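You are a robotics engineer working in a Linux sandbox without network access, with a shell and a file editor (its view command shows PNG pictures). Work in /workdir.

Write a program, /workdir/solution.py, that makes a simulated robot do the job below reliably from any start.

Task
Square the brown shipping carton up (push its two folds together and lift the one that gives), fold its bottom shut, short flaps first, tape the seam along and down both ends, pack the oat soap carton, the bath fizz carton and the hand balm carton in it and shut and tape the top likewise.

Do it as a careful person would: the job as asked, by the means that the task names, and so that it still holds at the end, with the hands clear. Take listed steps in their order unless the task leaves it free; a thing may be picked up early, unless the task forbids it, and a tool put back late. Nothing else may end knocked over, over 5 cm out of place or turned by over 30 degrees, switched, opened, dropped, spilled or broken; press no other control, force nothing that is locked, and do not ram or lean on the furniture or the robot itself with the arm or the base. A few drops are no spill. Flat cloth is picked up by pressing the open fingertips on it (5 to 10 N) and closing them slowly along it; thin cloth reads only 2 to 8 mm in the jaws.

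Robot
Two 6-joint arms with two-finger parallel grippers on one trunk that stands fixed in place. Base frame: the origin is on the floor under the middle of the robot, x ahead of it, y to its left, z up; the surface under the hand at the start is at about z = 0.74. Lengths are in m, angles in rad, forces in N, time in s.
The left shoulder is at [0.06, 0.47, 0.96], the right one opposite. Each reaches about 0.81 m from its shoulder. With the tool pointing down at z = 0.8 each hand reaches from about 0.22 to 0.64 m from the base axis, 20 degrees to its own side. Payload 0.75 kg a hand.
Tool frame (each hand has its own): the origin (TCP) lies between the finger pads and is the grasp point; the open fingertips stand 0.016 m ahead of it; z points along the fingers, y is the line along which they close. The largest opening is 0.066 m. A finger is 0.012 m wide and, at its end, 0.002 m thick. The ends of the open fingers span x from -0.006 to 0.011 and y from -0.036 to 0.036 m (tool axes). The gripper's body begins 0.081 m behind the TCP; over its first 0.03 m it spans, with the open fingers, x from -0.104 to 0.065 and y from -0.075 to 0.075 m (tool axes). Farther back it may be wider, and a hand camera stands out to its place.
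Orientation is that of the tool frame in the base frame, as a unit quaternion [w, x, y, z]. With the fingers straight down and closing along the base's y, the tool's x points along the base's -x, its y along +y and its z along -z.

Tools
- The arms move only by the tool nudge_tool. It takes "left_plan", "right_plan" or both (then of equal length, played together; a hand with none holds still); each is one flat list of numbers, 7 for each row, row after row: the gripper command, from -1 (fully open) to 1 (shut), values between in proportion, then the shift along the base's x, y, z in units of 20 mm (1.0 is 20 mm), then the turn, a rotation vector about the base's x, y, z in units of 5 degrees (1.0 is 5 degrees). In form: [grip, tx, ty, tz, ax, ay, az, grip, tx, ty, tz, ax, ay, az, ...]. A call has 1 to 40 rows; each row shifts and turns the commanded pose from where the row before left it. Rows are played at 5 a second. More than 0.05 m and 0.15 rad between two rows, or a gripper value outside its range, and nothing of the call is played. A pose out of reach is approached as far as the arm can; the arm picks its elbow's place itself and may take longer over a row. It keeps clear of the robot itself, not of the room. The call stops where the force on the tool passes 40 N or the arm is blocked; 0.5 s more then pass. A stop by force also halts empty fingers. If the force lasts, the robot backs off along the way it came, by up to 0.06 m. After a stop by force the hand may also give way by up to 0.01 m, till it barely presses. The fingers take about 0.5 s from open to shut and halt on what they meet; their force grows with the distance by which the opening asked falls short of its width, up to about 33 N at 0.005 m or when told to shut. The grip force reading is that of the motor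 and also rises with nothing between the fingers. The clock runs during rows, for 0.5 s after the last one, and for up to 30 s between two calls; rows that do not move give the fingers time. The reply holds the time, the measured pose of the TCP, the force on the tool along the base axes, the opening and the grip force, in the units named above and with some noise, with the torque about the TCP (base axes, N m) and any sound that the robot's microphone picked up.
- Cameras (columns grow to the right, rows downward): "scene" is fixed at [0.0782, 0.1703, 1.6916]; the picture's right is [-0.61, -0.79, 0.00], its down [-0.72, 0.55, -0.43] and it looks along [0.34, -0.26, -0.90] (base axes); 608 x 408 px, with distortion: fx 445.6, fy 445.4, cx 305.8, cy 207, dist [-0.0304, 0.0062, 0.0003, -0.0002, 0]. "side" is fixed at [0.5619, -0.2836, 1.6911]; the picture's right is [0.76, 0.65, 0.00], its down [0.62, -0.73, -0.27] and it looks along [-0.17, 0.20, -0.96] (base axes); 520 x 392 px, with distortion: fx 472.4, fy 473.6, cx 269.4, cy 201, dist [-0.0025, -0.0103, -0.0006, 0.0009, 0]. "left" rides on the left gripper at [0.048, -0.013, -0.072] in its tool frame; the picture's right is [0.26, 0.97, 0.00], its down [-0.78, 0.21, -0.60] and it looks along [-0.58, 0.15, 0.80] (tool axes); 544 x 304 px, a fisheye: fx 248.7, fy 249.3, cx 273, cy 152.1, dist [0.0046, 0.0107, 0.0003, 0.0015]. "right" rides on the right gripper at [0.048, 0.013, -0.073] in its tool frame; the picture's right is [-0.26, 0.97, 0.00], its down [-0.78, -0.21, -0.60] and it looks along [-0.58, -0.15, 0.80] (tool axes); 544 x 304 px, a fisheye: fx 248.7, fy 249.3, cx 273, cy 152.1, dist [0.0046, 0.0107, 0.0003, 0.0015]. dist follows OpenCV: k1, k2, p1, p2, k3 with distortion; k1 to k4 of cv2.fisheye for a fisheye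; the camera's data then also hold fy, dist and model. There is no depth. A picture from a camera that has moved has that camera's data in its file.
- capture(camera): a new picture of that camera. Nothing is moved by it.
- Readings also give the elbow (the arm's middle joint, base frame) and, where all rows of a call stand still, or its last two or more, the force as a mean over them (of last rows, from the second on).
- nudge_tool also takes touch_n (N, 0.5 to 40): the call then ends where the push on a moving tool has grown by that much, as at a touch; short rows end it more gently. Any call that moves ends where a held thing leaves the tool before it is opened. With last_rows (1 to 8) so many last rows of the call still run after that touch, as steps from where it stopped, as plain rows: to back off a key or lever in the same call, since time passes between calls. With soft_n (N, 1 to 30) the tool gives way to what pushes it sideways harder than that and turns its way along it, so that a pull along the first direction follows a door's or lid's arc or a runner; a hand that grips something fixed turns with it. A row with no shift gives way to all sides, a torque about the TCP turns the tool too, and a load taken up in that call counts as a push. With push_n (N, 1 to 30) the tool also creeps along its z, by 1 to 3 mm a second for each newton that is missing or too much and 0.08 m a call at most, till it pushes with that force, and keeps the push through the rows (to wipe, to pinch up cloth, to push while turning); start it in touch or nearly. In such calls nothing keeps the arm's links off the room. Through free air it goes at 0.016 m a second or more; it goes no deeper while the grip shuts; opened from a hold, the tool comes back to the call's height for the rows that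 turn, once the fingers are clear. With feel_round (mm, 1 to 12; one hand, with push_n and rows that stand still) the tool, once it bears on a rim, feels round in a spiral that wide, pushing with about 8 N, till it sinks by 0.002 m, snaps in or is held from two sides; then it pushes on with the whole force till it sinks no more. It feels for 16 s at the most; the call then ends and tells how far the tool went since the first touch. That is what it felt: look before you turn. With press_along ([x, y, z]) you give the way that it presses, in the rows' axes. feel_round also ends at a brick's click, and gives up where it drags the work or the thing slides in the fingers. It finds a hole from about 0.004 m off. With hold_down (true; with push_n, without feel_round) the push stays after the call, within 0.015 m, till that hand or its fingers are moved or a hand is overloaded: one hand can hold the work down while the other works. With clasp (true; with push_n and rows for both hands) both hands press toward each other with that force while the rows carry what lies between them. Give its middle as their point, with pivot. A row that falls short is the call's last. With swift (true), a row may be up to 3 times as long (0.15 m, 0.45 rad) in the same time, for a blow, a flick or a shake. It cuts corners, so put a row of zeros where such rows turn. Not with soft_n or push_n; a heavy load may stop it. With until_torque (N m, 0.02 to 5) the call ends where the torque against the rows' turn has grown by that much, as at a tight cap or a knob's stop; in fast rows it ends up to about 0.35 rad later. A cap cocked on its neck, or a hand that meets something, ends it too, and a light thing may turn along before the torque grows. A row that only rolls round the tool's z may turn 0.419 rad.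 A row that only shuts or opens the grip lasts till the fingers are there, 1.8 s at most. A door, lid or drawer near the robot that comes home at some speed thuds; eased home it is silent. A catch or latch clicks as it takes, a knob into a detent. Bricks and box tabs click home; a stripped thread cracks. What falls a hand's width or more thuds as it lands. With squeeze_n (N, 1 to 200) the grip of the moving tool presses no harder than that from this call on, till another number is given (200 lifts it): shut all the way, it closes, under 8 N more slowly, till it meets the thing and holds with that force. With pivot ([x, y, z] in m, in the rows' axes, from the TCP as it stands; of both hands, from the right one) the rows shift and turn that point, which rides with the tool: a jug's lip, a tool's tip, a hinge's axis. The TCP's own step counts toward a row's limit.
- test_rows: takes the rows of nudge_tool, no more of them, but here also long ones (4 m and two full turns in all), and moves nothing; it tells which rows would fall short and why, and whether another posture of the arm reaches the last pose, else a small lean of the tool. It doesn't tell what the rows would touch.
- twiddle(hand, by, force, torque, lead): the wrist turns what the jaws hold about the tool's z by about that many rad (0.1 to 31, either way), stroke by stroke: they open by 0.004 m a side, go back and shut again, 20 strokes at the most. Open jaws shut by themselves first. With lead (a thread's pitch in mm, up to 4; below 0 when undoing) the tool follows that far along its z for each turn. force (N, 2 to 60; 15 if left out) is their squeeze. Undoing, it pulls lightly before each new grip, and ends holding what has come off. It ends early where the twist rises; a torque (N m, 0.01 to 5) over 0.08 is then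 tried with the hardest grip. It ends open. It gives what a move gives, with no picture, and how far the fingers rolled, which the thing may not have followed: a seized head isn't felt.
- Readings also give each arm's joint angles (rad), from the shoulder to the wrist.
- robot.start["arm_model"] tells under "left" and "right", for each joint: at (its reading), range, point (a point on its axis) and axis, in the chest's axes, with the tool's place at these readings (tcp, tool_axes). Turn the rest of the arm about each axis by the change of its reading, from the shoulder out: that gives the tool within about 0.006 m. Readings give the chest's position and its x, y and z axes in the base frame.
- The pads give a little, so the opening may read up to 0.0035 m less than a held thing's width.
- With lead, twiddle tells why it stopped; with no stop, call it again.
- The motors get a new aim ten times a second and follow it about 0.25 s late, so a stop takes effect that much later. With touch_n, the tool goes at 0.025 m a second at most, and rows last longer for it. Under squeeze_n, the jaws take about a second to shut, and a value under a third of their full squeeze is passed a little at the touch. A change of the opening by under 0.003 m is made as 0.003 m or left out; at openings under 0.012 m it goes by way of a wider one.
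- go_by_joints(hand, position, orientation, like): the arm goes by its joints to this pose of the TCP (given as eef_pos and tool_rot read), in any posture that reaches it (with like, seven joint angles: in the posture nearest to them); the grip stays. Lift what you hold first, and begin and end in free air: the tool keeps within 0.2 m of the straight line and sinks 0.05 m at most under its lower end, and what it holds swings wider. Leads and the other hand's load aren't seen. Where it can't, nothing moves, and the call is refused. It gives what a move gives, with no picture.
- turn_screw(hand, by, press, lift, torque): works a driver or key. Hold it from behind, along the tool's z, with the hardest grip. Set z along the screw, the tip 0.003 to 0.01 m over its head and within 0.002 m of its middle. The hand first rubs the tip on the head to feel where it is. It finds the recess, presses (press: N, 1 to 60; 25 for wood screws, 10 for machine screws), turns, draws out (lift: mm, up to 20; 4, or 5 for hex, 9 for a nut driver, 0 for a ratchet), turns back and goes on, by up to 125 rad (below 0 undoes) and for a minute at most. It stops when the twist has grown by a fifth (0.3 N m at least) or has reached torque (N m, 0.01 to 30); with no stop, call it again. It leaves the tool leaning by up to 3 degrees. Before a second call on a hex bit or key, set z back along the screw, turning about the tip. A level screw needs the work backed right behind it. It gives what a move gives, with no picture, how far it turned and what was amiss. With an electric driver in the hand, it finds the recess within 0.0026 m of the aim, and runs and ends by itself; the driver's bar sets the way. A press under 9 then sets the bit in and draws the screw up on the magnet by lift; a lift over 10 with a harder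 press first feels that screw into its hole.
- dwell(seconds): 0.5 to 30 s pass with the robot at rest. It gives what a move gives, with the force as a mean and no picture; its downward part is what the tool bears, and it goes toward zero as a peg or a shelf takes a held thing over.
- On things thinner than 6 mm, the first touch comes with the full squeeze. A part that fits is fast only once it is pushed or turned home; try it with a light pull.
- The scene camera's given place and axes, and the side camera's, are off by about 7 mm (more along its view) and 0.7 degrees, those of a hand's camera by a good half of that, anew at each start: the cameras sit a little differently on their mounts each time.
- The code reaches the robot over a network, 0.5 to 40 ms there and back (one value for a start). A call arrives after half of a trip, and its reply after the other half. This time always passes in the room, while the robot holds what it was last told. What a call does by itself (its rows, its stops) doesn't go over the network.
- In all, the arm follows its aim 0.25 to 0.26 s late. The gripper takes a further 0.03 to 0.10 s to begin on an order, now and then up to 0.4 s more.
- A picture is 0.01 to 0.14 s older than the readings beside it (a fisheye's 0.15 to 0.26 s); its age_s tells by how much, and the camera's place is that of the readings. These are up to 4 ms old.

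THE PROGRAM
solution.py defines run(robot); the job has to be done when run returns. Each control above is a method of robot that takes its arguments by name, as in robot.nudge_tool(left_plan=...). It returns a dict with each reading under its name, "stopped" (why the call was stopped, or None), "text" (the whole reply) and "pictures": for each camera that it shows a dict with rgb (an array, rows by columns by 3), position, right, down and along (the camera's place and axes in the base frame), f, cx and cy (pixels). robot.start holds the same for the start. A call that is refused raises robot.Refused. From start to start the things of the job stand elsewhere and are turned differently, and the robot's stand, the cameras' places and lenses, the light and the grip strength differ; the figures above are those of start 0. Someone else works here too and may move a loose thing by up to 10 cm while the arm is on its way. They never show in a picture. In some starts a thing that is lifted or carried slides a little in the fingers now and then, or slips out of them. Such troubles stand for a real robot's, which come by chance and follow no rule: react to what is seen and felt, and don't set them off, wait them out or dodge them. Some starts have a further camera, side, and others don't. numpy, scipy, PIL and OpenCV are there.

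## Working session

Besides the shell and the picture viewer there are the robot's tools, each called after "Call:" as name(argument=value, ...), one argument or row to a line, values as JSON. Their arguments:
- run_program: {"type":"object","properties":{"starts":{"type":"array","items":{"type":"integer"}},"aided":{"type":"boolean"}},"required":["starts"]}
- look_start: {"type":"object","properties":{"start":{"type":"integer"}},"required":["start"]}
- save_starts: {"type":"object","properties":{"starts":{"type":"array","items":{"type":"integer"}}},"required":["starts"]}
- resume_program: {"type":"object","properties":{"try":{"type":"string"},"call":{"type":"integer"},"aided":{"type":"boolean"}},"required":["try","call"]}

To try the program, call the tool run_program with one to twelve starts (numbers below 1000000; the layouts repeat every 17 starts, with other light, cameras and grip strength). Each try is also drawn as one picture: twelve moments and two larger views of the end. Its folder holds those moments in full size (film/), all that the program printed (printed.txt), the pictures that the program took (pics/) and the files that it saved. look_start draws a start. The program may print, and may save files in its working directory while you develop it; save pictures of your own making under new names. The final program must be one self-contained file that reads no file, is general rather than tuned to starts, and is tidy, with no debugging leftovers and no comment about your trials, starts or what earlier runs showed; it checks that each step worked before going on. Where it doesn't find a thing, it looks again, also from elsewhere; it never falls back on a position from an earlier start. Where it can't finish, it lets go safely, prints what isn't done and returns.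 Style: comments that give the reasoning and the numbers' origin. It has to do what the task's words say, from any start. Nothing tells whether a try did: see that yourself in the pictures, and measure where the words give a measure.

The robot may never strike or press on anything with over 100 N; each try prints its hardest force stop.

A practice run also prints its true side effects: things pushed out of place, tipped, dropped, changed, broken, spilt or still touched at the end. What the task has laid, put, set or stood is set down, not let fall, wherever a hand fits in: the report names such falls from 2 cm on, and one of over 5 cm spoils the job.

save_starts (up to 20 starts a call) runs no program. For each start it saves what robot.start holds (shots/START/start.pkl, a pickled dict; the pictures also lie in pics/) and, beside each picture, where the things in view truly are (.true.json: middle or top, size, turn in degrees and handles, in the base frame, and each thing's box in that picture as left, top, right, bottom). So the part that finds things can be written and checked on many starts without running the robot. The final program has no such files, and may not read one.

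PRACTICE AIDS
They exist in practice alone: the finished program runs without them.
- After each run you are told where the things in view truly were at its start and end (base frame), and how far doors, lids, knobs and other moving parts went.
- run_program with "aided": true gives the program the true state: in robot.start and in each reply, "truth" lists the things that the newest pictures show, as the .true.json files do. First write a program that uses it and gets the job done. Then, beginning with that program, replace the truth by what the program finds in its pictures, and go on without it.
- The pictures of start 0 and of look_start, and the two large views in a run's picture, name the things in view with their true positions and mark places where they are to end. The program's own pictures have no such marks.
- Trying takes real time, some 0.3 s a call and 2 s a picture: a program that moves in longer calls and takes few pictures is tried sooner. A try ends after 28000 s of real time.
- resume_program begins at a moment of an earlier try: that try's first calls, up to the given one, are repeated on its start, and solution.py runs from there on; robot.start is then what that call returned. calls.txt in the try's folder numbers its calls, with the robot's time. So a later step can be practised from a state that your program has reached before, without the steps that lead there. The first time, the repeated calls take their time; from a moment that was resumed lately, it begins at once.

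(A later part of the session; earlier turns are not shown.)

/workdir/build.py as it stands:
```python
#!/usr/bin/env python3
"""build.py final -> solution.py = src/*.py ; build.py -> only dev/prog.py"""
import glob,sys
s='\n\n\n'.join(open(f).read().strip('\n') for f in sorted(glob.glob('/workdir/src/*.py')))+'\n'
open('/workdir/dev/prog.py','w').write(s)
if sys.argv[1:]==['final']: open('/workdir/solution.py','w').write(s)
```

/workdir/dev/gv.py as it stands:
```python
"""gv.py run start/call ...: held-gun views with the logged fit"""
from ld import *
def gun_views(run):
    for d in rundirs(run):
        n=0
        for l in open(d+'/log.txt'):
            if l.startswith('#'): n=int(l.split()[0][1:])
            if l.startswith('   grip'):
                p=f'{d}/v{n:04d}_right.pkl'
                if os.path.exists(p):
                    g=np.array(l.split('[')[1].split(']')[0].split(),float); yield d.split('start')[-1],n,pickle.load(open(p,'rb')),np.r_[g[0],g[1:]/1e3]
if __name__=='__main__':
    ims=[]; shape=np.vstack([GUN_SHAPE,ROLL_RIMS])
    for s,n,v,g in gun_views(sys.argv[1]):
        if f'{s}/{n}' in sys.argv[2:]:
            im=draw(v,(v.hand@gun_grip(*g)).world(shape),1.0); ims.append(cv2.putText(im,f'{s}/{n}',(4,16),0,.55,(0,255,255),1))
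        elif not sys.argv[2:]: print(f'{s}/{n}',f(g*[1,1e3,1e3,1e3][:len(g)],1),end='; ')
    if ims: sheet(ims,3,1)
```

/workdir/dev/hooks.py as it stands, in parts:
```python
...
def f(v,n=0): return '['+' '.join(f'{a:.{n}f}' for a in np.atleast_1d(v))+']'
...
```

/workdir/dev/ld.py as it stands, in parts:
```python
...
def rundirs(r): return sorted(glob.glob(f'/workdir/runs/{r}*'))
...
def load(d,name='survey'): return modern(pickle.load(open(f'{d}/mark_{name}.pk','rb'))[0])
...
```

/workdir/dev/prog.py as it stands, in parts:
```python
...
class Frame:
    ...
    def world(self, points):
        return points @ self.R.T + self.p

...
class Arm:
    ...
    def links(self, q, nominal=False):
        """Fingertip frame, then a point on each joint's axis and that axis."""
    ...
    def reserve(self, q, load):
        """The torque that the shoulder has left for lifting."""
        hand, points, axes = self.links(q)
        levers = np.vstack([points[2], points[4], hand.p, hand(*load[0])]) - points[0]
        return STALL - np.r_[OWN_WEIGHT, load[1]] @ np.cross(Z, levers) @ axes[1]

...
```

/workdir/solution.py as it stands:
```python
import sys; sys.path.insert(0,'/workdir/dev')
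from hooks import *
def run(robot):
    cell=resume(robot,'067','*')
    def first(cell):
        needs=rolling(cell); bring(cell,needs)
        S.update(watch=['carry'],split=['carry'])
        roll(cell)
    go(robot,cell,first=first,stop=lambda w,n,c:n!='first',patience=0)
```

```bash
cd /workdir && cat src/50_things.py; cat dev/hooks.py
```

```text
# ======================================================================================
# The things on the table. Their sizes were measured in calibrated pictures.
# ======================================================================================

# The carton's frame lies on the table under its middle: u (x) runs along its length, away
# from the left arm, and v (y) across it. Sizes are between the middles of the walls.
HALF_LENGTH, HALF_WIDTH, DEPTH, FLAP, CARD = 0.112, 0.077, 0.101, 0.076, 0.0035
UNDER = 0.004        # the short flaps hinge this much lower, to go under the long ones
RIGHT_FOLD = 0.26    # u of the flat carton's far fold; its near one is at -END
END = HALF_LENGTH + CARD / 2  # u of an end wall's outer face
# Flap angles from upright, inward: the short ones at -u and +u, the long ones at -v and +v.
OPEN, TUCKED, SHUT = DEG * vec(0, 0, 0, 0), DEG * vec(90, 90, 0, 0), DEG * vec(90, 90, 90, 90)
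FALLEN = "bottom near", "bottom far"  # on its side, with its taped bottom toward -v or +v


def flat_shape():
    """The border of the upper layer: a short and a long wall, with slots between their flaps."""
    half = 0.001 * vec((-113, 0, 6), (-113, 50, 6), (-109, 50, 6), (-109, 123.5, 6), (38, 123.5, 11),
                       (38, 51, 11), (42, 51, 12), (42, 126.5, 12), (256, 126.5, 12), (256, 50, 12),
                       (260, 50, 12), (260, 0, 12))
    return np.array([line(a, b) for border in (half, half * (1, -1, 1)) for a, b in zip(border, border[1:])])


def tube_shape(upper, lower):
    """The squared carton about its middle, with the flaps at both ends folded as given.
    A crease that was never folded does not show, so there the flap is part of its wall."""
    plates = []
    for side in -1, 1:
        for long, out, along, half in ((0, side * X, Y, HALF_LENGTH), (1, side * Y, X, HALF_WIDTH)):
            width, rise = HALF_LENGTH + HALF_WIDTH - half, DEPTH / 2 - UNDER * (1 - long)
            corner, ends = half * out - width * along, []
            for up, angles in (Z, upper), (-Z, lower):
                angle = angles[2 * long + (side > 0)]
                ends.append((rise if angle else rise + FLAP) * up)
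                if angle:
                    plates.append(plate(corner + rise * up + 0.002 * along, (2 * width - 0.004) * along,
                                        FLAP * (np.cos(angle) * up - np.sin(angle) * out)))
            plates.append(plate(corner + ends[1], 2 * width * along, ends[0] - ends[1]))
    return np.array(plates)


@dataclass(frozen=True)
class Carton:
    """Where the carton is and how far the work on it has got."""

    frame: Frame
    posture: str = "flat"  # then "lying" (squared), "bottom up" and "upright"; or one of FALLEN
    flaps: np.ndarray = field(default_factory=OPEN.copy)  # those at its upper end
    skew: float = 0.0      # how far its end walls, going up or toward +v, lean toward +u
    taped: bool = False    # at its upper end, so that no flap shows

    def but(self, **changes):
        return replace(self, **changes)

    @property
    def lies(self):
        return self.posture in ("lying", *FALLEN)

    @property
    def rim(self):
        """Height of the upper long flaps' hinges; bottom up, it stands on its top flaps."""
        return DEPTH + (FLAP if self.posture == "bottom up" else CARD)

    @property
    def mouth(self):
        return self.frame @ Frame(self.rim * Z, np.eye(3))

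    @property
    def bottom(self):
        """The frame of its bottom, once that is shut; z points outward."""
        v, z, turn = {"bottom up": (0, self.rim, 0), "upright": (0, CARD, 180), "bottom near": (-DEPTH / 2, HALF_WIDTH, 90),
                      "bottom far": (DEPTH / 2, HALF_WIDTH, -90)}[self.posture]
        return self.frame @ Frame(vec(0, v, z), Rx(turn * DEG))

    def shape(self):
        if self.posture == "flat":
            return flat_shape()
        leaning = np.array([X, Rz(-self.skew) @ Y, Z])
        if self.taped:
            size = vec(2 * END, 2 * HALF_WIDTH + CARD, self.rim + CARD / 2)
            return cuboid(size, size * Z / 2) @ leaning
        shape = tube_shape(SHUT if self.posture == "bottom near" else self.flaps,
                           SHUT if self.posture in ("bottom far", "upright") else OPEN)
        if self.lies:
            return (shape + HALF_WIDTH * Y) @ leaning @ Rx(90 * DEG).T + CARD / 2 * Z
        return shape @ leaning + (self.rim - DEPTH / 2) * Z

    def outline(self):
        """Points along all its edges."""
        shape = self.frame.world(self.shape())
        return points_on(shape, *stations(shape, 0.02))[0]

    def blocks(self):
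        corners = self.shape().reshape(-1, 3)
        return [Block(corners.min(0) - CARD / 2, corners.max(0) + CARD / 2, self.frame)]


def fit_carton(views, guess, spread):
    """The carton as the views show it, the share of its edges found, the doubt about its place,
    and its height error. `spread` is how far off the guess may be."""
    def carton_at(x, y, yaw, height, skew, *flaps):
        return guess.but(frame=on_table(x, y, yaw, height), skew=skew, flaps=flaps * np.sign(guess.flaps))

    def shape_at(*numbers):
        carton = carton_at(*numbers)
        return carton.frame.world(carton.shape())

    (x, y, yaw, height, *angles), found, doubt = fit(
        shape_at, (*guess.frame.p[:2], guess.frame.yaw, 0, guess.skew, *guess.flaps),
        (spread, spread, 5 * spread, 0.003, 10 * spread, *[6 * DEG] * 4), tones(views), (16, 12, 8, 5, 3, 2.5))
    return carton_at(x, y, yaw, 0, *angles), found, doubt[:2].max(), height


def find_carton(views, expected, reach=0.12, turn=36 * DEG):
    """The carton near where it is expected, the share of its edges found, and its height error."""
    yaws = expected.frame.yaw + np.arange(-turn, turn + DEG, 3 * DEG)
    carton, found, doubt, height = max((fit_carton(views, expected.but(frame=on_table(*place)), 0.01) for place
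                                        in likely_places(expected.shape(), views, expected.frame.p, reach, yaws)),
                                       key=lambda result: result[1])
    # One face alone can fit well and still leave the place open.
    return carton, found * (doubt < 0.0015), height


def tape_seen(views, end):
    """For spots along the seam of that end of the carton, and 30 mm down both end walls: whether
    any view shows stuck tape there. It is a deeper orange than the card on either side of it."""
    def shows(view, spot, normal):
        across = end.world(spot + np.outer((-0.008, 0, 0.008, -0.05, -0.042, 0.042, 0.05), Y))
        (warmth,), (valid,) = view.read(view.warmth, view.pixels(across)[None])
        return (unit(view.eye.p - across[1]) @ end.R @ normal > 0.15 and valid[:3].all() and valid[3:].any()
                and np.median(warmth[:3]) - np.median(warmth[3:][valid[3:]]) > 0.2)

    spots = [(vec(side * END, 0, -down), side * X) for side in (-1, 1) for down in (0.01, 0.02, 0.03)]
    spots += [(vec(u, 0, CARD / 2), Z) for u in np.linspace(-0.1, 0.1, 11)]
    return np.array([any(shows(view, *spot) for view in views) for spot in spots])


# The goods: name, colour of the pack, size. They lie on a board 8 mm thick.
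GOODS = {"oat soap carton": ("yellow", vec(0.086, 0.052, 0.032)),
         "bath fizz carton": ("purple", vec(0.104, 0.048, 0.040)),
         "hand balm carton": ("teal", vec(0.128, 0.038, 0.034))}
BOARD = vec(0.18, 0.24, 0.008)


def find_good(views, name, near, reach, floor=TABLE, behind=()):
    """A pack as a block with its long side along x, or None. It may have tipped on its side."""
    colour, size = GOODS[name]
    images, results = painted(views, colour), []
    for patch in patches(images, near, reach, floor + 0.02)[:2]:
        middle = patch.mean(0)
        along = np.linalg.svd(patch - middle, full_matrices=False)[2][0]
        for sides, turn in itertools.product((size, size[[0, 2, 1]]), (0, 35 * DEG, -35 * DEG)):
            def shape_at(*numbers):
                return on_table(*numbers).world(cuboid(sides))

            spread = (0.02, 0.02, 20 * DEG, 0.004)
            guess = (*middle[:2], np.arctan2(along[1], along[0]) + turn, floor - TABLE + sides[2] / 2)
            numbers, outline, _ = fit(shape_at, guess, spread, images, (20, 12, 8, 5, 3), behind)
            numbers, edges, _ = fit(shape_at, numbers, spread, tones(views), (3, 2.5), behind)
            if outline > 0.3 and edges > 0.5:
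                results.append((outline + edges, Block(-sides / 2, sides / 2, on_table(*numbers))))
            if outline + edges > 1.3:
                break
    return max(results, key=lambda result: result[0])[1] if results else None


def find_board(views, goods):
    """The board under the goods, which lie in a row across it."""
    middle = np.mean([good.frame.p for good in goods], 0)
    shape = plate(BOARD * (-0.5, -0.5, 1), BOARD * X, BOARD * Y)[None]
    cover = np.vstack([good.frame.world(cuboid(2 * good.half)) for good in goods])
    fits = [fit(lambda *numbers: on_table(*numbers).world(shape), place, (0.01, 0.01, 3 * DEG), tones(views),
                (8, 5, 3), cover) for place in likely_places(shape, views, middle, 0.06, np.arange(0, 180, 4) * DEG, 2)]
    return Block(BOARD * (-0.5, -0.5, 0), BOARD * (0.5, 0.5, 1), on_table(*max(fits, key=lambda r: r[1])[0]))


# The tape gun's frame: origin in the middle of its roller, x toward its nose, y toward the
# roll, z along the roller. It lies on its side, with z up.
ROLLER, ROLL = 0.012, vec(-0.1048, 0.0593, 0)
HANDLE, HANDLE_SIZE = vec(-0.2283, 0.0308, 0), vec(0.127, 0.019, 0.0275)
GUN_HEIGHT, GUN_WEIGHT, GUN_MIDDLE = 0.028, 4.5, vec(-0.115, 0.045, 0)
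GUN_SHAPE = np.vstack([ring(0.054, ROLL + 0.026 * Z), ring(0.0365, ROLL + 0.0275 * Z), cuboid(HANDLE_SIZE, HANDLE)])


def gun_blocks(frame):
    return [Block(ROLL - (0.052, 0.052, 0.028), ROLL + (0.052, 0.052, 0.029), frame),
            Block(vec(-0.175, -0.002, -0.028), vec(-0.05, 0.06, -0.022), frame),  # side plate
            Block(vec(-0.05, -0.012, -0.028), vec(0.012, 0.03, 0.027), frame),    # tape, roller and blade
            Block(HANDLE - HANDLE_SIZE / 2, HANDLE + HANDLE_SIZE / 2, frame)]


def find_gun(views, near, reach):
    """The frame of the gun as it lies, or None. The red handle and hub give the first guess."""
    results = []
    for patch in patches(painted(views, "red"), near, reach, TABLE + 0.045)[:3]:
        middle = patch.mean(0)
        _, extent, (along, *_) = np.linalg.svd(patch - middle, full_matrices=False)
        for turn in (0, np.pi) if extent[0] > 2 * extent[1] else ():
            yaw = np.arctan2(along[1], along[0]) + turn
            numbers, found, _ = fit(lambda *n: on_table(*n).world(GUN_SHAPE - HANDLE), (*middle[:2], yaw, GUN_HEIGHT),
                                    (0.015, 0.015, 6 * DEG, 0.003), tones(views), (16, 12, 8, 5, 3, 2.5))
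            frame = on_table(*numbers) @ Frame(-HANDLE, np.eye(3))
            if found > 0.55 and patches(painted(views, "orange"), frame(*ROLL), 0.04, TABLE + 0.045):
                results.append((found, frame))
    return max(results, key=lambda result: result[0])[1] if results else None


def find_leaflet(points, random):
    """The instruction sheet that leans behind the work: the steep plane with the most features."""
    points = points[(np.abs(points - (0.75, -0.2, TABLE + 0.15)) < (0.3, 0.45, 0.13)).all(1)]
    trios = points[random.integers(len(points), size=(400, 3))]
    normals = unit(np.cross(trios[:, 1] - trios[:, 0], trios[:, 2] - trios[:, 0]) + 1e-12)
    near = np.abs(normals @ points.T - (normals * trios[:, 0]).sum(1)[:, None]) < 0.004
    face = points[near[np.argmax(near.sum(1) * (np.abs(normals[:, 2]) < 0.8))]]
    back = np.linalg.svd(face - face.mean(0), full_matrices=False)[2][2]
    frame = Frame(face.mean(0), axes_from(back * np.sign(back[0]), Z))
    low, high = np.percentile(frame.local(face), (0.5, 99.5), axis=0)
    return Block(vec(low[0] - 0.05, low[1] - 0.025, -0.002), vec(high[0] + 0.03, high[1] + 0.025, 0.1), frame)
"""dev only: logging, saved views, marks"""
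import prog,pickle,time,os,traceback,sys
from prog import *
np.set_printoptions(precision=4,suppress=True,linewidth=200)
S=dict(n=0,truth={},fresh=set(),t=0,views=0)
LOG=open('log.txt','a')
def log(*a): print(*a,file=LOG); LOG.flush()
def f(v,n=0): return '['+' '.join(f'{a:.{n}f}' for a in np.atleast_1d(v))+']'
def state(a): return f"{a.name[0]}{f(a.tip,3)} e{f(-a.miss[:3]*1e3)}{f(turn_of(a.frame.R@a.aim.R.T)/DEG)} F{f(a.force)} w{a.gap*1e3:.0f}"
def who():
    fr=sys._getframe(2)
    while fr.f_code.co_name in('move','_split','call','travel','follow','roll_to','trim','grip','park','__init__','<lambda>','<genexpr>','<listcomp>') and fr.f_back: fr=fr.f_back
    return f'{fr.f_code.co_name}:{fr.f_lineno}'
def carton():
    o=[]
    for k,t in sorted(S['truth'].items()):
        if k not in S['fresh']: continue
        if k=='C': o.append(f"C{t['centre']} y{t['yaw']:.0f} t{t['tilt']:.0f}")
        elif not k.startswith('C') and ('gun' in k or S.get('goods')) and 'board' not in k: o.append(f"{k[:4]}{t['centre']} y{t.get('yaw',0):.0f} t{t.get('tilt',0):.0f}")
        elif k.startswith('C ') and 'now' in t: o.append(k.split()[1][:1]+k.split()[2][0].upper()+f"{t['now']:.0f}")
    return ' '.join(o)
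_call=Rig.call
def call(s,control,**k):
    w=who()
    try: r=_call(s,control,**k)
    except Trouble as e: log('REFUSED',w,e); raise
    S['n']+=1; S['t']=r.get('time',S['t']); S['fresh']=set()
    for t in r.get('truth') or []: n=t['name'].replace('brown shipping carton','C').strip(); S['truth'][n]=t; S['fresh'].add(n)
    arms=[a for a in s.arms if a.name+'_plan' in k or k.get('hand')==a.name]
    extra=[l for l in r['text'].split('\n') if not l.startswith(('left_','right_','chest','time','left joints','right joints','stop'))] if control!='capture' else [carton()]
    log(f"#{S['n']} {control[:2]} {w} t{S['t']:.0f}",' | '.join(state(a) for a in arms),r.get('stopped') or '',*extra)
    if control=='nudge_tool' and S.get('watch') and any(w.startswith(x) for x in S['watch']):
        p=_call(s,'capture',camera='scene'); S['n']+=1; cv2.imwrite(f"s{S['n']:04d}.png",p['pictures']['scene']['rgb'][...,::-1]); S['fresh']=set()
        for t in p.get('truth') or []: n=t['name'].replace('brown shipping carton','C').strip(); S['truth'][n]=t; S['fresh'].add(n)
        T=truth_site(S['truth'],s.carton.posture); M=s.carton.mouth; R=s.right; g=S['truth'].get('red tape gun')
        log(f"      {S['n']} C",f(s.carton.frame.local(T.p)[:2]*1e3),f"{wrapped(T.yaw-M.yaw,np.pi)/DEG:.0f} t{S['truth']['C']['tilt']:.0f}",'R',f(M.local(R.frame(*R.contact))*1e3),f(R.force@M.R),'L',f(M.local(s.left.tip)*1e3),f(s.left.force@M.R),
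            *(['gun err',f((g['centre']-(R.frame@gun_grip(*s.hanging))(-.1448,.0503,0))@M.R*1e3),f((g['handles'][0]-(R.frame@gun_grip(*s.hanging))(-.238,.033,0))@M.R*1e3)] if R.held is not None and g else []))
    return r
Rig.call=call
Rig.__getstate__=lambda s:{k:v for k,v in s.__dict__.items() if k!='robot'}
_init=View.__init__
def init(s,rig,arm,*a,**k):
    _init(s,rig,arm,*a,**k); s.truth={n:S['truth'][n] for n in S['fresh']}; s.n=S['n']; s.lag=(arm.q-arm.wanted,arm.slack.copy()); s.miss=arm.tip-arm.aim.tip
    pickle.dump(s,open(f"v{S['n']:04d}_{arm.name}.pkl",'wb'))
View.__init__=init
def peek(rig,cam='scene'):
    r=rig.call('capture',camera=cam); cv2.imwrite(f"s{S['n']:04d}.png",r['pictures'][cam]['rgb'][...,::-1])
def mark(name,obj): log(f"MARK {name} call {S['n']}"); pickle.dump((obj,{k:v for k,v in S.items() if k in('n','truth','fresh','t')}),open(f'mark_{name}.pk','wb'))
def unmark(path):
    obj,s=pickle.load(open(path,'rb')); S.update(s); return obj
import glob,contextlib
def resume(robot,run,name):
    """the mark of that run whose joint readings match robot.start"""
    best=None
    for p in glob.glob(f'/workdir/runs/{run}*/mark_{name}.pk'):
        c,s=pickle.load(open(p,'rb'))
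        d=sum(np.abs(np.delete(robot.start[a.name+'_joint angles'],2)-a.angles).sum() for a in c.arms)
        if best is None or d<best[0]: best=(d,c,s,p)
    d,c,s,p=best; S.update(s); c.robot=robot; log('resume',p,round(d,4)); assert d<.05
    c.things['platform']=Rig(robot).things['platform']
    return modern(c)
def modern(c):
    for a in getattr(c,'arms',()):
        a.load=a.load or NO_LOAD; a.accepted=a.aim,a.wanted,a.ordered,a.slack
    return c
@contextlib.contextmanager
def guard(cell):
    try: yield
    except Trouble as e: log('TROUBLE',e); print('TROUBLE',e)
_fc=prog.find_carton
def truth_site(T,posture):
    t=T.get('C')
    if not t: return None
    F=on_table(*t['centre'][:2],t['yaw']*DEG)
    return F if posture in('flat','lying') else F@Frame((.077 if posture=='bottom up' else -.077)*Y,np.eye(3))
def find_carton(views,expected,*a,**k):
    t=time.time(); r=_fc(views,expected,*a,**k); c=r[0]; T=truth_site(S['truth'],c.posture)
    log(f"   find {c.posture} n{len(views)} {a} found {r[1]:.2f} at {f(c.frame.p[:2]*1e3)} {c.frame.yaw/DEG:.1f} off {f(expected.frame.local(c.frame.p)[:2]*1e3)} {wrapped(c.frame.yaw-expected.frame.yaw)/DEG:.1f}",f"truth {f(T.local(c.frame.p)[:2]*1e3)} {wrapped(c.frame.yaw-T.yaw,np.pi)/DEG:.1f}" if T else '',f'h{r[2]*1e3:.1f} skew {c.skew/DEG:.1f} flaps {f(c.flaps/DEG)} {time.time()-t:.1f}s'); return r
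prog.find_carton=find_carton
_fit=prog.fit_carton
def fit_carton(views,guess,spread):
    r=_fit(views,guess,spread); c=r[0]
    if spread<.005:
        T=truth_site(S['truth'],c.posture)
        log(f"   confirm {c.posture} found {r[1]:.2f} off {f(guess.frame.local(c.frame.p)[:2]*1e3,1)} {wrapped(c.frame.yaw-guess.frame.yaw)/DEG:.1f}",f"truth {f(T.local(c.frame.p)[:2]*1e3)} {wrapped(c.frame.yaw-T.yaw,np.pi)/DEG:.1f}" if T else '')
    return r
prog.fit_carton=fit_carton
_hg=prog.hold_gun
def hold_gun(cell):
    try: return _hg(cell)
    finally: log('   grip',f(np.r_[cell.hanging[0],np.array(cell.hanging[1:])*1e3],1))
prog.hold_gun=hold_gun

_st=prog.still_there
def still_there(view,frame,shape,name):
    try: r=_st(view,frame,shape,name)
    except Trouble:
        n,fd,_=fit(lambda *n:(frame@Frame(vec(*n[:3]),Rz(n[3]))).world(shape),np.zeros(4),(.003,.003,.001,DEG),tones([view]),(12,8,5,3)); log('   NOT there',name,f(n*1e3,1),round(fd,2)); raise
    t=S['truth'].get(name); log('   there',name[:4],f(frame.local(r.p)*1e3,1),f"{wrapped(r.yaw-frame.yaw)/DEG:.1f}",*(['truth',f((r.p-t['centre'])*1e3),f"{wrapped(r.yaw-t['yaw']*DEG,np.pi)/DEG:.1f}"] if t else [])); return r
prog.still_there=still_there
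T0=time.time()
def _print(*a): log('PRINT',*a); print(f"[#{S['n']} t{S['t']:.0f}]",*a)
def attempt(what,step,cell):
    name=getattr(step,'__name__','pack'); log('STEP',what,name,f'wall {time.time()-T0:.0f}s')
    if S.get('stop') and S['stop'](what,name,cell): mark('stop',cell); raise SystemExit
    try: step(cell); ok=True
    except Trouble as e: _print(f'Trouble while {what}: {e}'); ok=False; S['troubles']=S.get('troubles',0)+1
    except Exception: log(traceback.format_exc()); print(traceback.format_exc()[-400:]); mark('bug',cell); raise SystemExit
    peek(cell); mark(f"{S['n']}",cell)
    if S.get('troubles',0)>S.get('patience',4): raise SystemExit
    return ok
prog.attempt=attempt
def go(robot,cell=None,first=None,**k):
    """the job, from the start or from a mark; first = a step to do before"""
    S['troubles']=0; S.update(k); prog.print=_print
    def once(r,C=prog.Cell): prog.Cell=C; return cell
    try:
        if first and not attempt('first',first,cell): attempt('first',recover,cell)
        if cell: prog.Cell=once
        prog.run(robot)
    except SystemExit: print('stopped at',S['n'])
    print(f"calls {S['n']} t {S['t']:.0f} wall {time.time()-T0:.0f}")
for _n in ('tuck','fold','fetch_gun','run_tape'):
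    def _w(cell,_f=getattr(prog,_n),_n=_n): _f(cell); log('DID',_n); mark(f"{S['n']}",cell)
    setattr(prog,_n,_w)
_sm=Stance.move
def _split(s,ways,**k):
    n=max(len(listed(w)) for w in ways.values())
    if not S.get('split') or n<2 or not any(sys._getframe(i).f_code.co_name in S['split'] for i in (2,3)): return _sm(s,ways,**k)
    for i in range(n): _sm(s,{a:listed(w)[i] for a,w in ways.items()},**{**k,'rest':k.get('rest',1) if i==n-1 else 0})
Stance.move=_split
```

```bash
cd /workdir && W=230 ./st 067_start16 370 410 2>/dev/null | head -70; cat st; ls runs | tail -30
```

```text
#370 nu fetch_gun:1795 t493 r[0.430 -0.602 0.791] e[-0 -0 -0][0 -0 0] F[-0 -0 1] w50 
#371 nu fetch_gun:1796 t495 r[0.429 -0.601 0.750] e[-1 1 -1][0 -0 0] F[0 -1 1] w50 
#372 nu fetch_gun:1797 t496 r[0.431 -0.602 0.751] e[0 -0 -0][0 0 0] F[-2 0 1] w50 
#373 nu fetch_gun:1798 t499 r[0.432 -0.602 0.751] e[1 0 0][-0 0 -0] F[-3 1 0] w22 
#374 nu fetch_gun:1804 t504 r[0.431 -0.600 0.894] e[-2 2 -6][0 2 0] F[2 -0 -7] w22 
#375 nu fetch_gun:1805 t506 r[0.431 -0.601 0.895] e[-2 1 -5][0 1 0] F[1 -1 -6] w22 
   grip [47.5 4.6 2.0 2.5]
DID fetch_gun
   grip [47.5 4.6 2.0 2.5]
PRINT Trouble while closing its bottom: stopped in row 3 (right hand): the arm was blocked;
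#386 ca peek:47 t519   C[0.307, -0.22, 0.866] y-35 t90 bB90 bT2 bW90 fB90 fT0 lB90 lT-0 lW90 rB92 rW90 bath[0.444, 0.112, 0.768] y82 t0 hand[0.364, 0.119, 0.765] y82 t0 oat [0.523, 0.086, 0.764] y82 t0 red [0.535, -0.276, 1.153] y
STEP closing its bottom recover wall 499s
#387 nu back_off:2149 t523 l[0.323 -0.133 0.985] e[2 -1 5][-1 -0 0] F[-0 -2 -2] w66 | r[0.552 -0.259 1.204] e[2 -2 5][1 -4 0] F[1 0 -5] w22 
PRINT Trouble while closing its bottom: something holds the right hand back
#395 ca peek:47 t533   C[0.306, -0.221, 0.866] y-35 t90 bath[0.444, 0.112, 0.768] y82 t0 hand[0.364, 0.119, 0.765] y82 t0 oat [0.523, 0.086, 0.764] y82 t0 red [0.58, -0.627, 1.06] y2 t47
STEP closing its bottom recover wall 514s
#396 nu back_off:2149 t539 l[0.293 0.478 1.034] e[-0 -1 -1][-0 0 0] F[1 -1 0] w66 | r[0.533 -0.663 1.083] e[-16 5 -12][-0 -1 -0] F[0 0 -7] w22 
PRINT Trouble while closing its bottom: stopped (right hand): the arm was blocked;
#400 ca peek:47 t543   C[0.306, -0.221, 0.866] y-35 t90 bath[0.444, 0.112, 0.768] y82 t0 cart[0.664, -0.282, 0.873] y-91 t0 hand[0.364, 0.119, 0.765] y82 t0 oat [0.523, 0.086, 0.764] y82 t0 red [0.565, -0.633, 0.995] y4 t46
STEP closing its bottom recover wall 524s
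#401 nu back_off:2149 t546 l[0.296 0.478 1.038] e[1 1 5][0 -1 0] F[0 0 -2] w66 | r[0.519 -0.673 1.092] e[-0 -0 -0][0 0 0] F[-0 -0 -4] w22  right hand out of reach, approached as far as the arm can: row 12 (row 12: joint 5 at its e
PRINT Trouble while closing its bottom: stopped (right hand): the force on the tool passed its limit at 49 N (the readings are from after the stop);
#405 ca peek:47 t550   C[0.306, -0.221, 0.866] y-35 t90 rW89 bath[0.444, 0.112, 0.768] y82 t0 cart[0.664, -0.282, 0.873] y-91 t0 hand[0.364, 0.119, 0.765] y82 t0 oat [0.523, 0.086, 0.764] y82 t0 red [0.564, -0.628, 0.927] y2 t38
#!/bin/bash
# st run [lo hi]: compact log (no travel, no looks), optionally between call numbers
d=$(ls -d /workdir/runs/${1:-}* | tail -1)
awk -v lo=${2:-0} -v hi=${3:-99999} '/^#/{n=substr($1,2)+0} n>=lo&&n<=hi' $d/log.txt | grep -v " go \| ca init\|nu init\|nu look\|nu stand_by\|^MARK" | sed 's/ the commanded pose is now the measured one//' | cut -c1-${W:-170}
057_start8
058_start8
059_start8
060_start8
061_start8
062_start8
063_start8
064_start0
064_start13
064_start2
065_start0
065_start11
065_start13
065_start15
065_start2
065_start5
066_start0
067_start1
067_start10
067_start11
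067_start12
067_start14
067_start16
067_start3
067_start4
067_start5
067_start6
067_start7
067_start9
068_start6
```

```bash
cd /workdir && cat dev/ld.py; cat dev/ed.py; cat dev/g2.py; cat dev/sites.py; cat dev/tq.py
```

```text
import sys,os; sys.path.insert(0,'/workdir/dev'); os.makedirs('/tmp/dry',exist_ok=True); os.chdir('/tmp/dry')
from hooks import *
import glob
def rundirs(r): return sorted(glob.glob(f'/workdir/runs/{r}*'))
def last(): return sorted(glob.glob('/workdir/runs/*'),key=os.path.getmtime)[-1]
def load(d,name='survey'): return modern(pickle.load(open(f'{d}/mark_{name}.pk','rb'))[0])
def views_of(d,lo=0,hi=9999): return [pickle.load(open(p,'rb')) for p in sorted(glob.glob(d+'/v0*.pkl')) if lo<=int(p.split('/')[-1][1:5])<=hi]
def truth_of(views): return {k:t for v in views for k,t in v.truth.items()}
def sheet(ims,cols,scale=1,name='/workdir/v/m.png'):
    ims=[cv2.resize(i,None,fx=scale,fy=scale,interpolation=cv2.INTER_AREA if scale<1 else cv2.INTER_CUBIC) for i in ims]
    H=max(i.shape[0] for i in ims);W=max(i.shape[1] for i in ims)
    ims=[cv2.copyMakeBorder(i,0,H-i.shape[0],0,W-i.shape[1],0) for i in ims]
    while len(ims)%cols: ims.append(np.zeros_like(ims[0]))
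    cv2.imwrite(name,np.vstack([np.hstack(ims[i:i+cols]) for i in range(0,len(ims),cols)]))
def bgr(v,label=None):
    im=v.rgb[...,::-1].copy()
    if label is not None: cv2.putText(im,str(label),(4,16),0,.55,(0,255,255),1)
    return im
def survey_data():
    for d in rundirs('042')+rundirs('043'):
        rig,views,P=load(d)
        for v in views: v.develop()
        yield d.split('start')[-1],rig,views,P,truth_of(views)
def fr(t): return Frame(vec(*t['centre']),Rz(t['yaw']*DEG))
def draw(v,shape,scale=1.5,im=None,col=(0,0,255),behind=()):
    if im is None: im=cv2.resize(v.rgb[...,::-1],None,fx=scale,fy=scale,interpolation=cv2.INTER_CUBIC)
    P=points_on(shape,*stations(shape,.005))[0]
    P=P[~hidden(v.eye.p,P,np.array([*shape,*behind]))&(v.eye.local(P)[:,2]>.02)]
    for u in v.pixels(P): cv2.circle(im,tuple(int(round(c*16)) for c in (u+.5)*scale-.5),12,col,-1,cv2.LINE_AA,4)
    return im
def why(cell,needs,site):
    o=[]
    for n_,way in enumerate(needs.ways):
        arm=way.arm; e,style,b=cell.judge(way,site); aims=[a.within(site,*style) for a in way.aims]
        room,b=arm.best_bend(aims); q=np.array([arm.solve(a.tip,a.R,b) for a in aims])-arm.errors[:6]
        m=np.minimum(q-LOWEST,HIGHEST-q); m[:,4]=np.minimum(m[:,4],abs(q[:,4])); k,j=np.unravel_index(m.argmin(),m.shape)
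        w=[(room/10/DEG,f'{arm.name[0]}{n_}.{k}q{j+1}')]
        for k,a in enumerate(aims):
            P=arm.shape(arm.solve(a.tip,a.R,b),a.gap,way.held,bare=.03)
            if way.load[1]: w.append((arm.reserve(arm.solve(a.tip,a.R,b),way.load)/.8,f'r{n_}.{k}-stall'))
            w+=[(clearance(P,B)/.015,f'{arm.name[0]}{n_}.{k}-{n[:5]}') for n,B in cell.things.items() if n not in way.touches]
        o.append(min(w))
    o+=[(clearance(site.world(needs.swept),B)/.015,f'C-{n[:5]}') for n,B in cell.things.items() if n not in ('carton','table')]
    return ' '.join(f'{n}:{e:.1f}' for e,n in sorted(o)[:3] if e<1) or 'ok'
def fs(F): return f'({F.p[0]*1e3:.0f} {F.p[1]*1e3:.0f} {F.yaw/DEG:.0f})'
def plan_view(cell,extra=(),name='/workdir/v/m.png',ret=False):
    im=np.full((600,900,3),255,np.uint8); px=lambda p:(int(350-p[1]*700),int(600-p[0]*700))
    for n,B in cell.things.items():
        if n=='table': continue
        for b in B:
            for p in b.skin(.01):
                if p[2]>.735: cv2.circle(im,px(p),0,(0,0,0) if p[2]<.77 else(190,190,190),-1)
    for P,col in extra:
        for p in P: cv2.circle(im,px(p),1,col,-1)
    if ret: return im
    cv2.imwrite(name,im)
def sub(path,old,new,n=1):
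    path='/workdir/src/'+path if not path.startswith('/') else path
    s=open(path).read(); assert s.count(old)>=1,(path,old); assert n!=1 or s.count(old)==1,(path,old,s.count(old)); open(path,'w').write(s.replace(old,new))
def between(path,a,b,new):
    """replace from the start of a up to the start of b"""
    path='/workdir/src/'+path if not path.startswith('/') else path
    s=open(path).read(); assert s.count(a)==1,(a,s.count(a)); i=s.index(a); j=s.index(b,i) if b else len(s); open(path,'w').write(s[:i]+new+s[j:])
from gv import *
shape=np.vstack([GUN_SHAPE,ROLL_RIMS])
starts=[(48,3,2),(51,3,-5),(54,3,-11),(48,-6,2),(48,12,2),(51,-6,-5),(51,12,-5)]
for s,n,v,g in gun_views(sys.argv[1]):
    R=[]
    for d,a,e in starts:
        nb,fd,_=fit(lambda *n:(v.hand@gun_grip(*n)).world(shape),(d,a/1e3,.002,e/1e3),(2,.005,.001,.004),tones([v]),(12,8,5,3)); R.append((fd,nb))
    k=int(np.argmax([r[0] for r in R]))
    print(f'{s}/{n}',f"{f(R[0][1]*[1,1e3,1e3,1e3])}{R[0][0]:.2f}",*([k,f"{f(R[k][1]*[1,1e3,1e3,1e3])}{R[k][0]:.2f}"] if R[k][0]>R[0][0]+.02 else []),end='; ')
exec(open('/workdir/dev/ld.py').read())
from lay2 import *
def mock_bring(cell,needs,means=clasping,least=.15,tag=''):
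    o=''
    for _ in range(5):
        now=cell.ease(needs,cell.carton.frame)
        site,best=choose_site(cell,needs,means) if now<.55 else (None,0)
        if now>max(least,.6*best) or best<least: break
        cell.note_carton(cell.carton.but(frame=site)); o+='>'
    e=cell.ease(needs,cell.carton.frame)
    print(f' {tag}{o}{fs(cell.carton.frame)} {e:.2f}',why(cell,needs,cell.carton.frame) if e<.5 else '',f'[best {best:.2f}]' if e<least else '',end='',flush=True); return e>least
for i in map(int,sys.argv[1:]):
    cell=setup(i); print(i,end=':'); t=time.time()
    n=squaring_needs(cell)
    if not mock_bring(cell,n,dragging,.4,'sq'):
        mock_bring(cell,Needs(clasping(cell,cell.carton.frame),Carton(BASE).outline(),n.usual),dragging,tag='dr'); mock_bring(cell,n,tag='sq')
    cell.note_carton(Carton(cell.carton.frame,'lying',skew=5*DEG)); mock_bring(cell,rolling(cell),tag='roll')
    cell.note_carton(Carton(cell.carton.frame@Frame(vec(.007,-.02,0),np.eye(3)),'bottom up')); mock_bring(cell,closing_needs(cell),tag='close')
    cell.note_carton(cell.carton.but(flaps=SHUT)); mock_bring(cell,rolling(cell),tag='turn')
    cell.sealed=['bottom up']; cell.note_carton(Carton(cell.carton.frame,'upright')); mock_bring(cell,packing_needs(cell),tag='pack'); mock_bring(cell,closing_needs(cell),tag='close')
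    print(f' {time.time()-t:.0f}s')
"""tq.py run start mark: one taping stroke, in the mouth's frame (roller place estimated from tip, error, force)"""
from ld import *
import re
def stroke(d,n0,both=False):
    L=open(d+'/log.txt').read().split('\n'); c=load(d,str(n0)); M=c.carton.mouth
    k=next(k for k,l in enumerate(L) if l.startswith(f'MARK {n0} '))
    for l in L[k+1:]:
        if l.startswith(('DID','PRINT Trouble')): print(l[:150]); break
        if l.startswith('PRINT'): print(l[:150]); continue
        if not re.match(r'#\d+ nu (lead|run_tape|bear)',l): continue
        o=l.split()[0]+' '+l.split()[2].split(':')[0][:4]
        for m in re.finditer(r'([lr])\[([^\]]*)\] e\[([^\]]*)\]\[([^\]]*)\] F\[([^\]]*)\] w(\d+)',l):
            t,e,r,F=(np.array(x.split(),float) for x in m.groups()[1:5])
            o+=f" {m[1]}{f(M.local(t)*1e3)} e{f(e@M.R)} r{f(r@M.R)} F{f(F@M.R)} w{m[6]}"
        print(o.replace('-0 ','0 ').replace('-0]','0]'),l[m.end():].strip()[:70])
if __name__=='__main__':
    for a in sys.argv[2:]:
        s,n=a.split('/'); print('==',a); stroke(rundirs(f'{sys.argv[1]}_start{s}')[0],int(n))
```

```bash
cd /workdir && awk '/^#/{n=substr($1,2)+0} n>=376&&n<=400' runs/067_start16/log.txt | cut -c1-260 | grep -v MARK
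```

```text
#376 nu init:43 t507 r[0.432 -0.601 0.896] e[-2 1 -4][0 1 0] F[1 -1 -6] w22 
#377 ca init:43 t507   C[0.305, -0.221, 0.866] y-35 t90 bB91 bT0 bW90 fB91 fT3 lB101 lT-0 lW90 rB101 rW90 bath[0.444, 0.112, 0.768] y82 t0 hand[0.364, 0.119, 0.765] y82 t0 oat [0.523, 0.086, 0.764] y82 t0 red [0.468, -0.585, 0.894] y-2 t28
   grip [47.5 4.6 2.0 2.5]
DID fetch_gun
#378 go go_by_joints:546 t508 r[0.442 -0.587 0.968] e[1 1 -1][-0 0 0] F[1 -2 -6] w22 
#379 go go_by_joints:546 t509 r[0.448 -0.633 1.153] e[-0 -0 2][0 -0 0] F[0 0 -6] w22 
#380 go go_by_joints:546 t511 r[0.534 -0.459 1.213] e[-3 1 3][0 0 0] F[-3 1 -7] w22 
#381 go go_by_joints:546 t514 r[0.525 -0.254 1.255] e[-3 2 6][0 1 0] F[3 1 -0] w22 
#382 go go_by_joints:546 t516 r[0.542 -0.245 1.210] e[-21 -10 44][-3 6 1] F[11 3 7] w22 
#383 go go_by_joints:546 t517 r[0.542 -0.245 1.210] e[-6 5 144][-1 7 3] F[10 3 8] w22 
#384 nu init:43 t518 r[0.544 -0.243 1.190] e[-0 -0 -0][0 0 0] F[6 2 2] w22 stopped in row 3 (right hand): the arm was blocked; the commanded pose is now the measured one
#385 nu init:43 t519 l[0.320 -0.132 0.922] e[3 3 3][0 -0 -0] F[4 -5 15] w66 
   grip [47.5 4.6 2.0 2.5]
PRINT Trouble while closing its bottom: stopped in row 3 (right hand): the arm was blocked; the commanded pose is now the measured one
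#386 ca peek:47 t519   C[0.307, -0.22, 0.866] y-35 t90 bB90 bT2 bW90 fB90 fT0 lB90 lT-0 lW90 rB92 rW90 bath[0.444, 0.112, 0.768] y82 t0 hand[0.364, 0.119, 0.765] y82 t0 oat [0.523, 0.086, 0.764] y82 t0 red [0.535, -0.276, 1.153] y-166 t82
STEP closing its bottom recover wall 499s
#387 nu back_off:2149 t523 l[0.323 -0.133 0.985] e[2 -1 5][-1 -0 0] F[-0 -2 -2] w66 | r[0.552 -0.259 1.204] e[2 -2 5][1 -4 0] F[1 0 -5] w22 
#388 go go_by_joints:546 t524 l[0.438 0.199 1.032] e[1 1 -3][0 0 0] F[2 -3 1] w66 
#389 go go_by_joints:546 t525 l[0.301 0.450 1.032] e[1 0 2][-0 -0 -0] F[3 0 0] w66 
#390 go go_by_joints:546 t527 r[0.497 -0.296 1.216] e[-1 1 -5][-2 7 2] F[10 2 5] w22 
#391 go go_by_joints:546 t529 r[0.548 -0.456 1.160] e[29 5 15][1 10 1] F[12 -1 8] w22 
#392 go go_by_joints:546 t531 r[0.546 -0.641 1.072] e[92 -29 -17][6 14 1] F[12 -5 5] w22 
#393 go go_by_joints:546 t532 r[0.546 -0.641 1.072] e[80 -28 82][5 18 1] F[12 -5 4] w22 
#394 go go_by_joints:546 t533 r[0.546 -0.641 1.072] e[80 -32 125][4 18 1] F[11 -4 4] w22 
PRINT Trouble while closing its bottom: something holds the right hand back
#395 ca peek:47 t533   C[0.306, -0.221, 0.866] y-35 t90 bath[0.444, 0.112, 0.768] y82 t0 hand[0.364, 0.119, 0.765] y82 t0 oat [0.523, 0.086, 0.764] y82 t0 red [0.58, -0.627, 1.06] y2 t47
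STEP closing its bottom recover wall 514s
#396 nu back_off:2149 t539 l[0.293 0.478 1.034] e[-0 -1 -1][-0 0 0] F[1 -1 0] w66 | r[0.533 -0.663 1.083] e[-16 5 -12][-0 -1 -0] F[0 0 -7] w22 
#397 go go_by_joints:546 t540 l[0.299 0.450 1.029] e[-1 -0 -1][-0 0 -0] F[-1 -0 -0] w66 
#398 go go_by_joints:546 t542 r[0.531 -0.655 1.108] e[16 -13 -19][1 5 0] F[0 -1 -6] w22 
#399 go go_by_joints:546 t543 r[0.512 -0.641 0.981] e[-0 -0 -0][0 0 0] F[3 -2 -3] w22 stopped (right hand): the arm was blocked; the commanded pose is now the measured one
PRINT Trouble while closing its bottom: stopped (right hand): the arm was blocked; the commanded pose is now the measured one
#400 ca peek:47 t543   C[0.306, -0.221, 0.866] y-35 t90 bath[0.444, 0.112, 0.768] y82 t0 cart[0.664, -0.282, 0.873] y-91 t0 hand[0.364, 0.119, 0.765] y82 t0 oat [0.523, 0.086, 0.764] y82 t0 red [0.565, -0.633, 0.995] y4 t46
STEP closing its bottom recover wall 524s
```

```bash
cd /workdir/dev && cat > /tmp/a.py <<'E'
from ld import *
d=rundirs('067_start16')[0]
for n in ('377','386','395','400','405'):
    c=load(d,n); a=c.right; h,P,ax=a.links(a.q)
    print(n,'q',f(a.angles/DEG),'wanted',f((a.wanted-a.errors[:6])/DEG),'elbow',f(P[2],3),'wrist',f(P[4],3),'z',f(h.R[:,2],2),'x',f(h.R[:,0],2),'reserve',round(a.reserve(a.q,a.load),2))
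    if a.held is not None:
        H=h.world(a.held); seg=np.linspace(P[2],P[4],30); up=np.linspace(P[0],P[2],30)
        print('   held to forearm',round(cKDTree(seg).query(H)[0].min(),3),'to upper',round(cKDTree(up).query(H)[0].min(),3))
        G=h.world(GRIPPER); print('   gripper to forearm',round(cKDTree(seg[:-4]).query(G)[0].min(),3))
E
PYTHONPATH=. python3 /tmp/a.py; grep -n "^38[0-4]\|^39[0-4]" ../runs/067_start16/calls.txt | cut -c1-400
```

```text
380:380 511.3 s go_by_joints
381:381 514.2 s go_by_joints
382:382 515.5 s go_by_joints
383:383 516.8 s go_by_joints
384:384 518.4 s nudge_tool
390:390 526.8 s go_by_joints
391:391 528.7 s go_by_joints
392:392 530.6 s go_by_joints
393:393 531.9 s go_by_joints
394:394 532.7 s go_by_jointsTraceback (most recent call last):
  File "/tmp/a.py", line 1, in <module>
    from ld import *
  File "/workdir/dev/ld.py", line 2, in <module>
    from hooks import *
  File "/workdir/dev/hooks.py", line 2, in <module>
    import prog,pickle,time,os,traceback,sys
  File "/workdir/dev/prog.py", line 7, in <module>
    import cv2
ModuleNotFoundError: No module named 'cv2'
```

```bash
cd /workdir/dev && which python python3; echo $PYTHONPATH; cp /tmp/a.py ./a.py; python3 a.py; head -1 ../build.py
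```

```text
/bin/python
/bin/python3
377 q [-23 3 120 12 42 148] wanted [-24 2 119 12 41 148] elbow [0.129 -0.501 1.264] wrist [0.359 -0.599 1.099] z [0.34 -0.01 -0.94] x [0.94 -0.03 0.34] reserve 3.48
   held to forearm 0.122 to upper 0.296
   gripper to forearm 0.02
386 q [14 39 8 29 111 -28] wanted [14 39 8 29 112 -28] elbow [0.287 -0.412 1.164] wrist [0.500 -0.356 1.368] z [0.21 0.52 -0.83] x [-0.51 -0.66 -0.55] reserve 0.38
   held to forearm 0.122 to upper 0.243
   gripper to forearm 0.007
395 q [-21 48 8 5 126 161] wanted [-23 2 118 11 42 150] elbow [0.306 -0.566 1.122] wrist [0.540 -0.656 1.287] z [0.03 0.07 -1.00] x [1.00 -0.03 0.02] reserve -0.59
   held to forearm 0.066 to upper 0.184
   gripper to forearm 0.004
400 q [-24 30 59 6 98 157] wanted [-24 30 59 6 98 157] elbow [0.246 -0.551 1.197] wrist [0.522 -0.669 1.194] z [-0.04 0.13 -0.99] x [1.00 -0.04 -0.05] reserve 0.29
   held to forearm 0.107 to upper 0.253
   gripper to forearm 0.012
405 q [-24 32 71 8 87 157] wanted [-24 32 71 8 87 157] elbow [0.252 -0.554 1.191] wrist [0.519 -0.669 1.119] z [-0.07 0.17 -0.98] x [1.00 -0.06 -0.08] reserve 0.35
   held to forearm 0.117 to upper 0.282
   gripper to forearm 0.011
#!/usr/bin/env python3
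```

```bash
cd /workdir && for a in "3 596 604" "4 1283 1292" "12 778 786"; do set -- $a; echo == $1; awk -v lo=$2 -v hi=$3 '/^#/{n=substr($1,2)+0} n>=lo&&n<=hi' runs/067_start$1/log.txt | grep -v "^MARK" | sed 's/C\[.*red /red /' | cut -c1-200; done; grep -h "slipped" runs/0*/log.txt | grep PRINT | sort | uniq -c; grep -l "slipped" runs/0*/log.txt
```

```text
== 3
#596 nu lead:1869 t866 r[0.178 -0.024 1.154] e[6 -3 1][0 -1 -0] F[-0 1 -5] w22 
#597 nu lead:1869 t869 l[0.364 -0.115 0.967] e[-3 -1 -1][1 0 -1] F[1 -0 -2] w66 
DID run_tape
#598 go go_by_joints:546 t870 l[0.436 0.187 1.028] e[2 1 -3][0 0 0] F[3 -2 0] w66 
#599 go go_by_joints:546 t872 l[0.301 0.450 1.031] e[1 0 1][-0 -0 -0] F[2 -0 1] w66 
#600 go go_by_joints:546 t873 r[0.176 -0.023 1.263] e[2 -1 2][0 -0 -0] F[-0 -4 -7] w22 
#601 go go_by_joints:546 t875 r[0.413 -0.158 1.181] e[2 -1 -2][-0 0 -0] F[2 4 -1] w22 
#602 go go_by_joints:546 t876 r[0.513 -0.403 1.115] e[2 -2 -2][-0 -0 0] F[3 1 -2] w22 
REFUSED go_by_joints:546 the tape gun slipped out of the right hand
PRINT Trouble while closing its bottom: the tape gun slipped out of the right hand
#603 ca peek:47 t876   red [0.43, -0.766, 0.769] y26 t0
STEP closing its bottom recover wall 887s
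#604 nu back_off:2149 t880 l[0.295 0.479 1.040] e[1 0 4][0 -1 0] F[0 -1 -2] w66 | r[0.467 -0.671 1.093] e[-0 -1 11][-1 -1 0] F[-2 2 -1] w0 
== 4
#1283 nu lead:1869 t1876 r[0.206 -0.023 0.944] e[3 -5 -5][0 -0 -1] F[-3 5 -5] w23  heard: snap
#1284 nu lead:1869 t1880 r[0.220 -0.032 1.078] e[4 -3 -1][-0 -0 -0] F[-0 1 -6] w23 
#1285 nu lead:1869 t1883 l[0.406 -0.127 0.892] e[-1 -1 -4][1 -0 -0] F[0 -0 -2] w66 
DID run_tape
#1286 go go_by_joints:546 t1884 l[0.467 0.179 1.008] e[1 1 -3][0 0 0] F[3 -2 -0] w66 
#1287 go go_by_joints:546 t1886 l[0.301 0.450 1.032] e[1 0 2][-0 -0 -0] F[2 -0 0] w66 
#1288 go go_by_joints:546 t1887 r[0.219 -0.030 1.140] e[2 0 -1][0 -0 -1] F[1 0 -5] w23 
#1289 go go_by_joints:546 t1888 r[0.411 -0.214 1.096] e[0 -3 -1][-0 0 -0] F[3 2 -3] w22 
#1290 go go_by_joints:546 t1890 r[0.465 -0.438 1.074] e[-1 -2 -1][-0 0 0] F[4 1 -2] w22 
REFUSED go_by_joints:546 the tape gun slipped out of the right hand
PRINT Trouble while closing its top: the tape gun slipped out of the right hand
#1291 ca peek:47 t1890   red [0.39, -0.758, 0.769] y16 t1
STEP closing its top recover wall 1848s
#1292 nu back_off:2149 t1894 l[0.295 0.479 1.041] e[1 1 5][-0 -1 -0] F[1 -1 -1] w66 | r[0.423 -0.648 1.091] e[1 -1 7][-1 -1 -0] F[-2 2 -2] w0 
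== 12
#778 nu fetch_gun:1796 t1100 r[0.526 -0.628 0.751] e[-0 -1 0][-0 -0 -0] F[-0 0 2] w51 
#779 nu fetch_gun:1798 t1102 r[0.526 -0.627 0.750] e[-0 -0 -1][-0 -0 -0] F[0 0 4] w22 
#780 nu fetch_gun:1804 t1109 r[0.438 -0.633 0.891] e[-3 2 -9][0 1 0] F[3 -0 -6] w22 
#781 nu fetch_gun:1805 t1110 r[0.437 -0.632 0.891] e[-4 3 -9][0 1 0] F[3 -2 -5] w22 
#782 nu init:43 t1111 r[0.437 -0.632 0.891] e[-4 3 -9][0 1 0] F[3 -2 -5] w22 
#783 ca init:43 t1111   red [0.474, -0.615, 0.887] y5 t31
   grip [49.8 2.7 1.9 -0.3]
DID fetch_gun
#784 go go_by_joints:546 t1113 r[0.543 -0.472 1.000] e[-0 1 -2][-0 0 0] F[0 0 -6] w22 
REFUSED go_by_joints:546 the tape gun slipped out of the right hand
PRINT Trouble while closing its top: the tape gun slipped out of the right hand
#785 ca peek:47 t1113   C[0.419, -0.089, 0.792] y-42 t90 bB90 bT90 bW92 fB90 fT90 lB90 lT90 lW88 rT90 rW88 bath[0.401, -0.153, 0.766] y50 t6 hand[0.37, -0.141, 0.799] y49 t18 oat [0.367, -0.107, 0.762
STEP closing its top recover wall 1032s
#786 nu back_off:2149 t1120 l[0.350 -0.124 0.992] e[3 -3 12][-1 -1 0] F[-1 2 -1] w66 | r[0.570 -0.391 1.082] e[-1 2 7][-0 -1 1] F[-4 0 -1] w0 
      1 PRINT Trouble while closing its bottom: the tape gun slipped out of the right hand
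      2 PRINT Trouble while closing its top: the tape gun slipped out of the right hand
runs/049_start13/log.txt
runs/067_start12/log.txt
runs/067_start3/log.txt
runs/067_start4/log.txt
```

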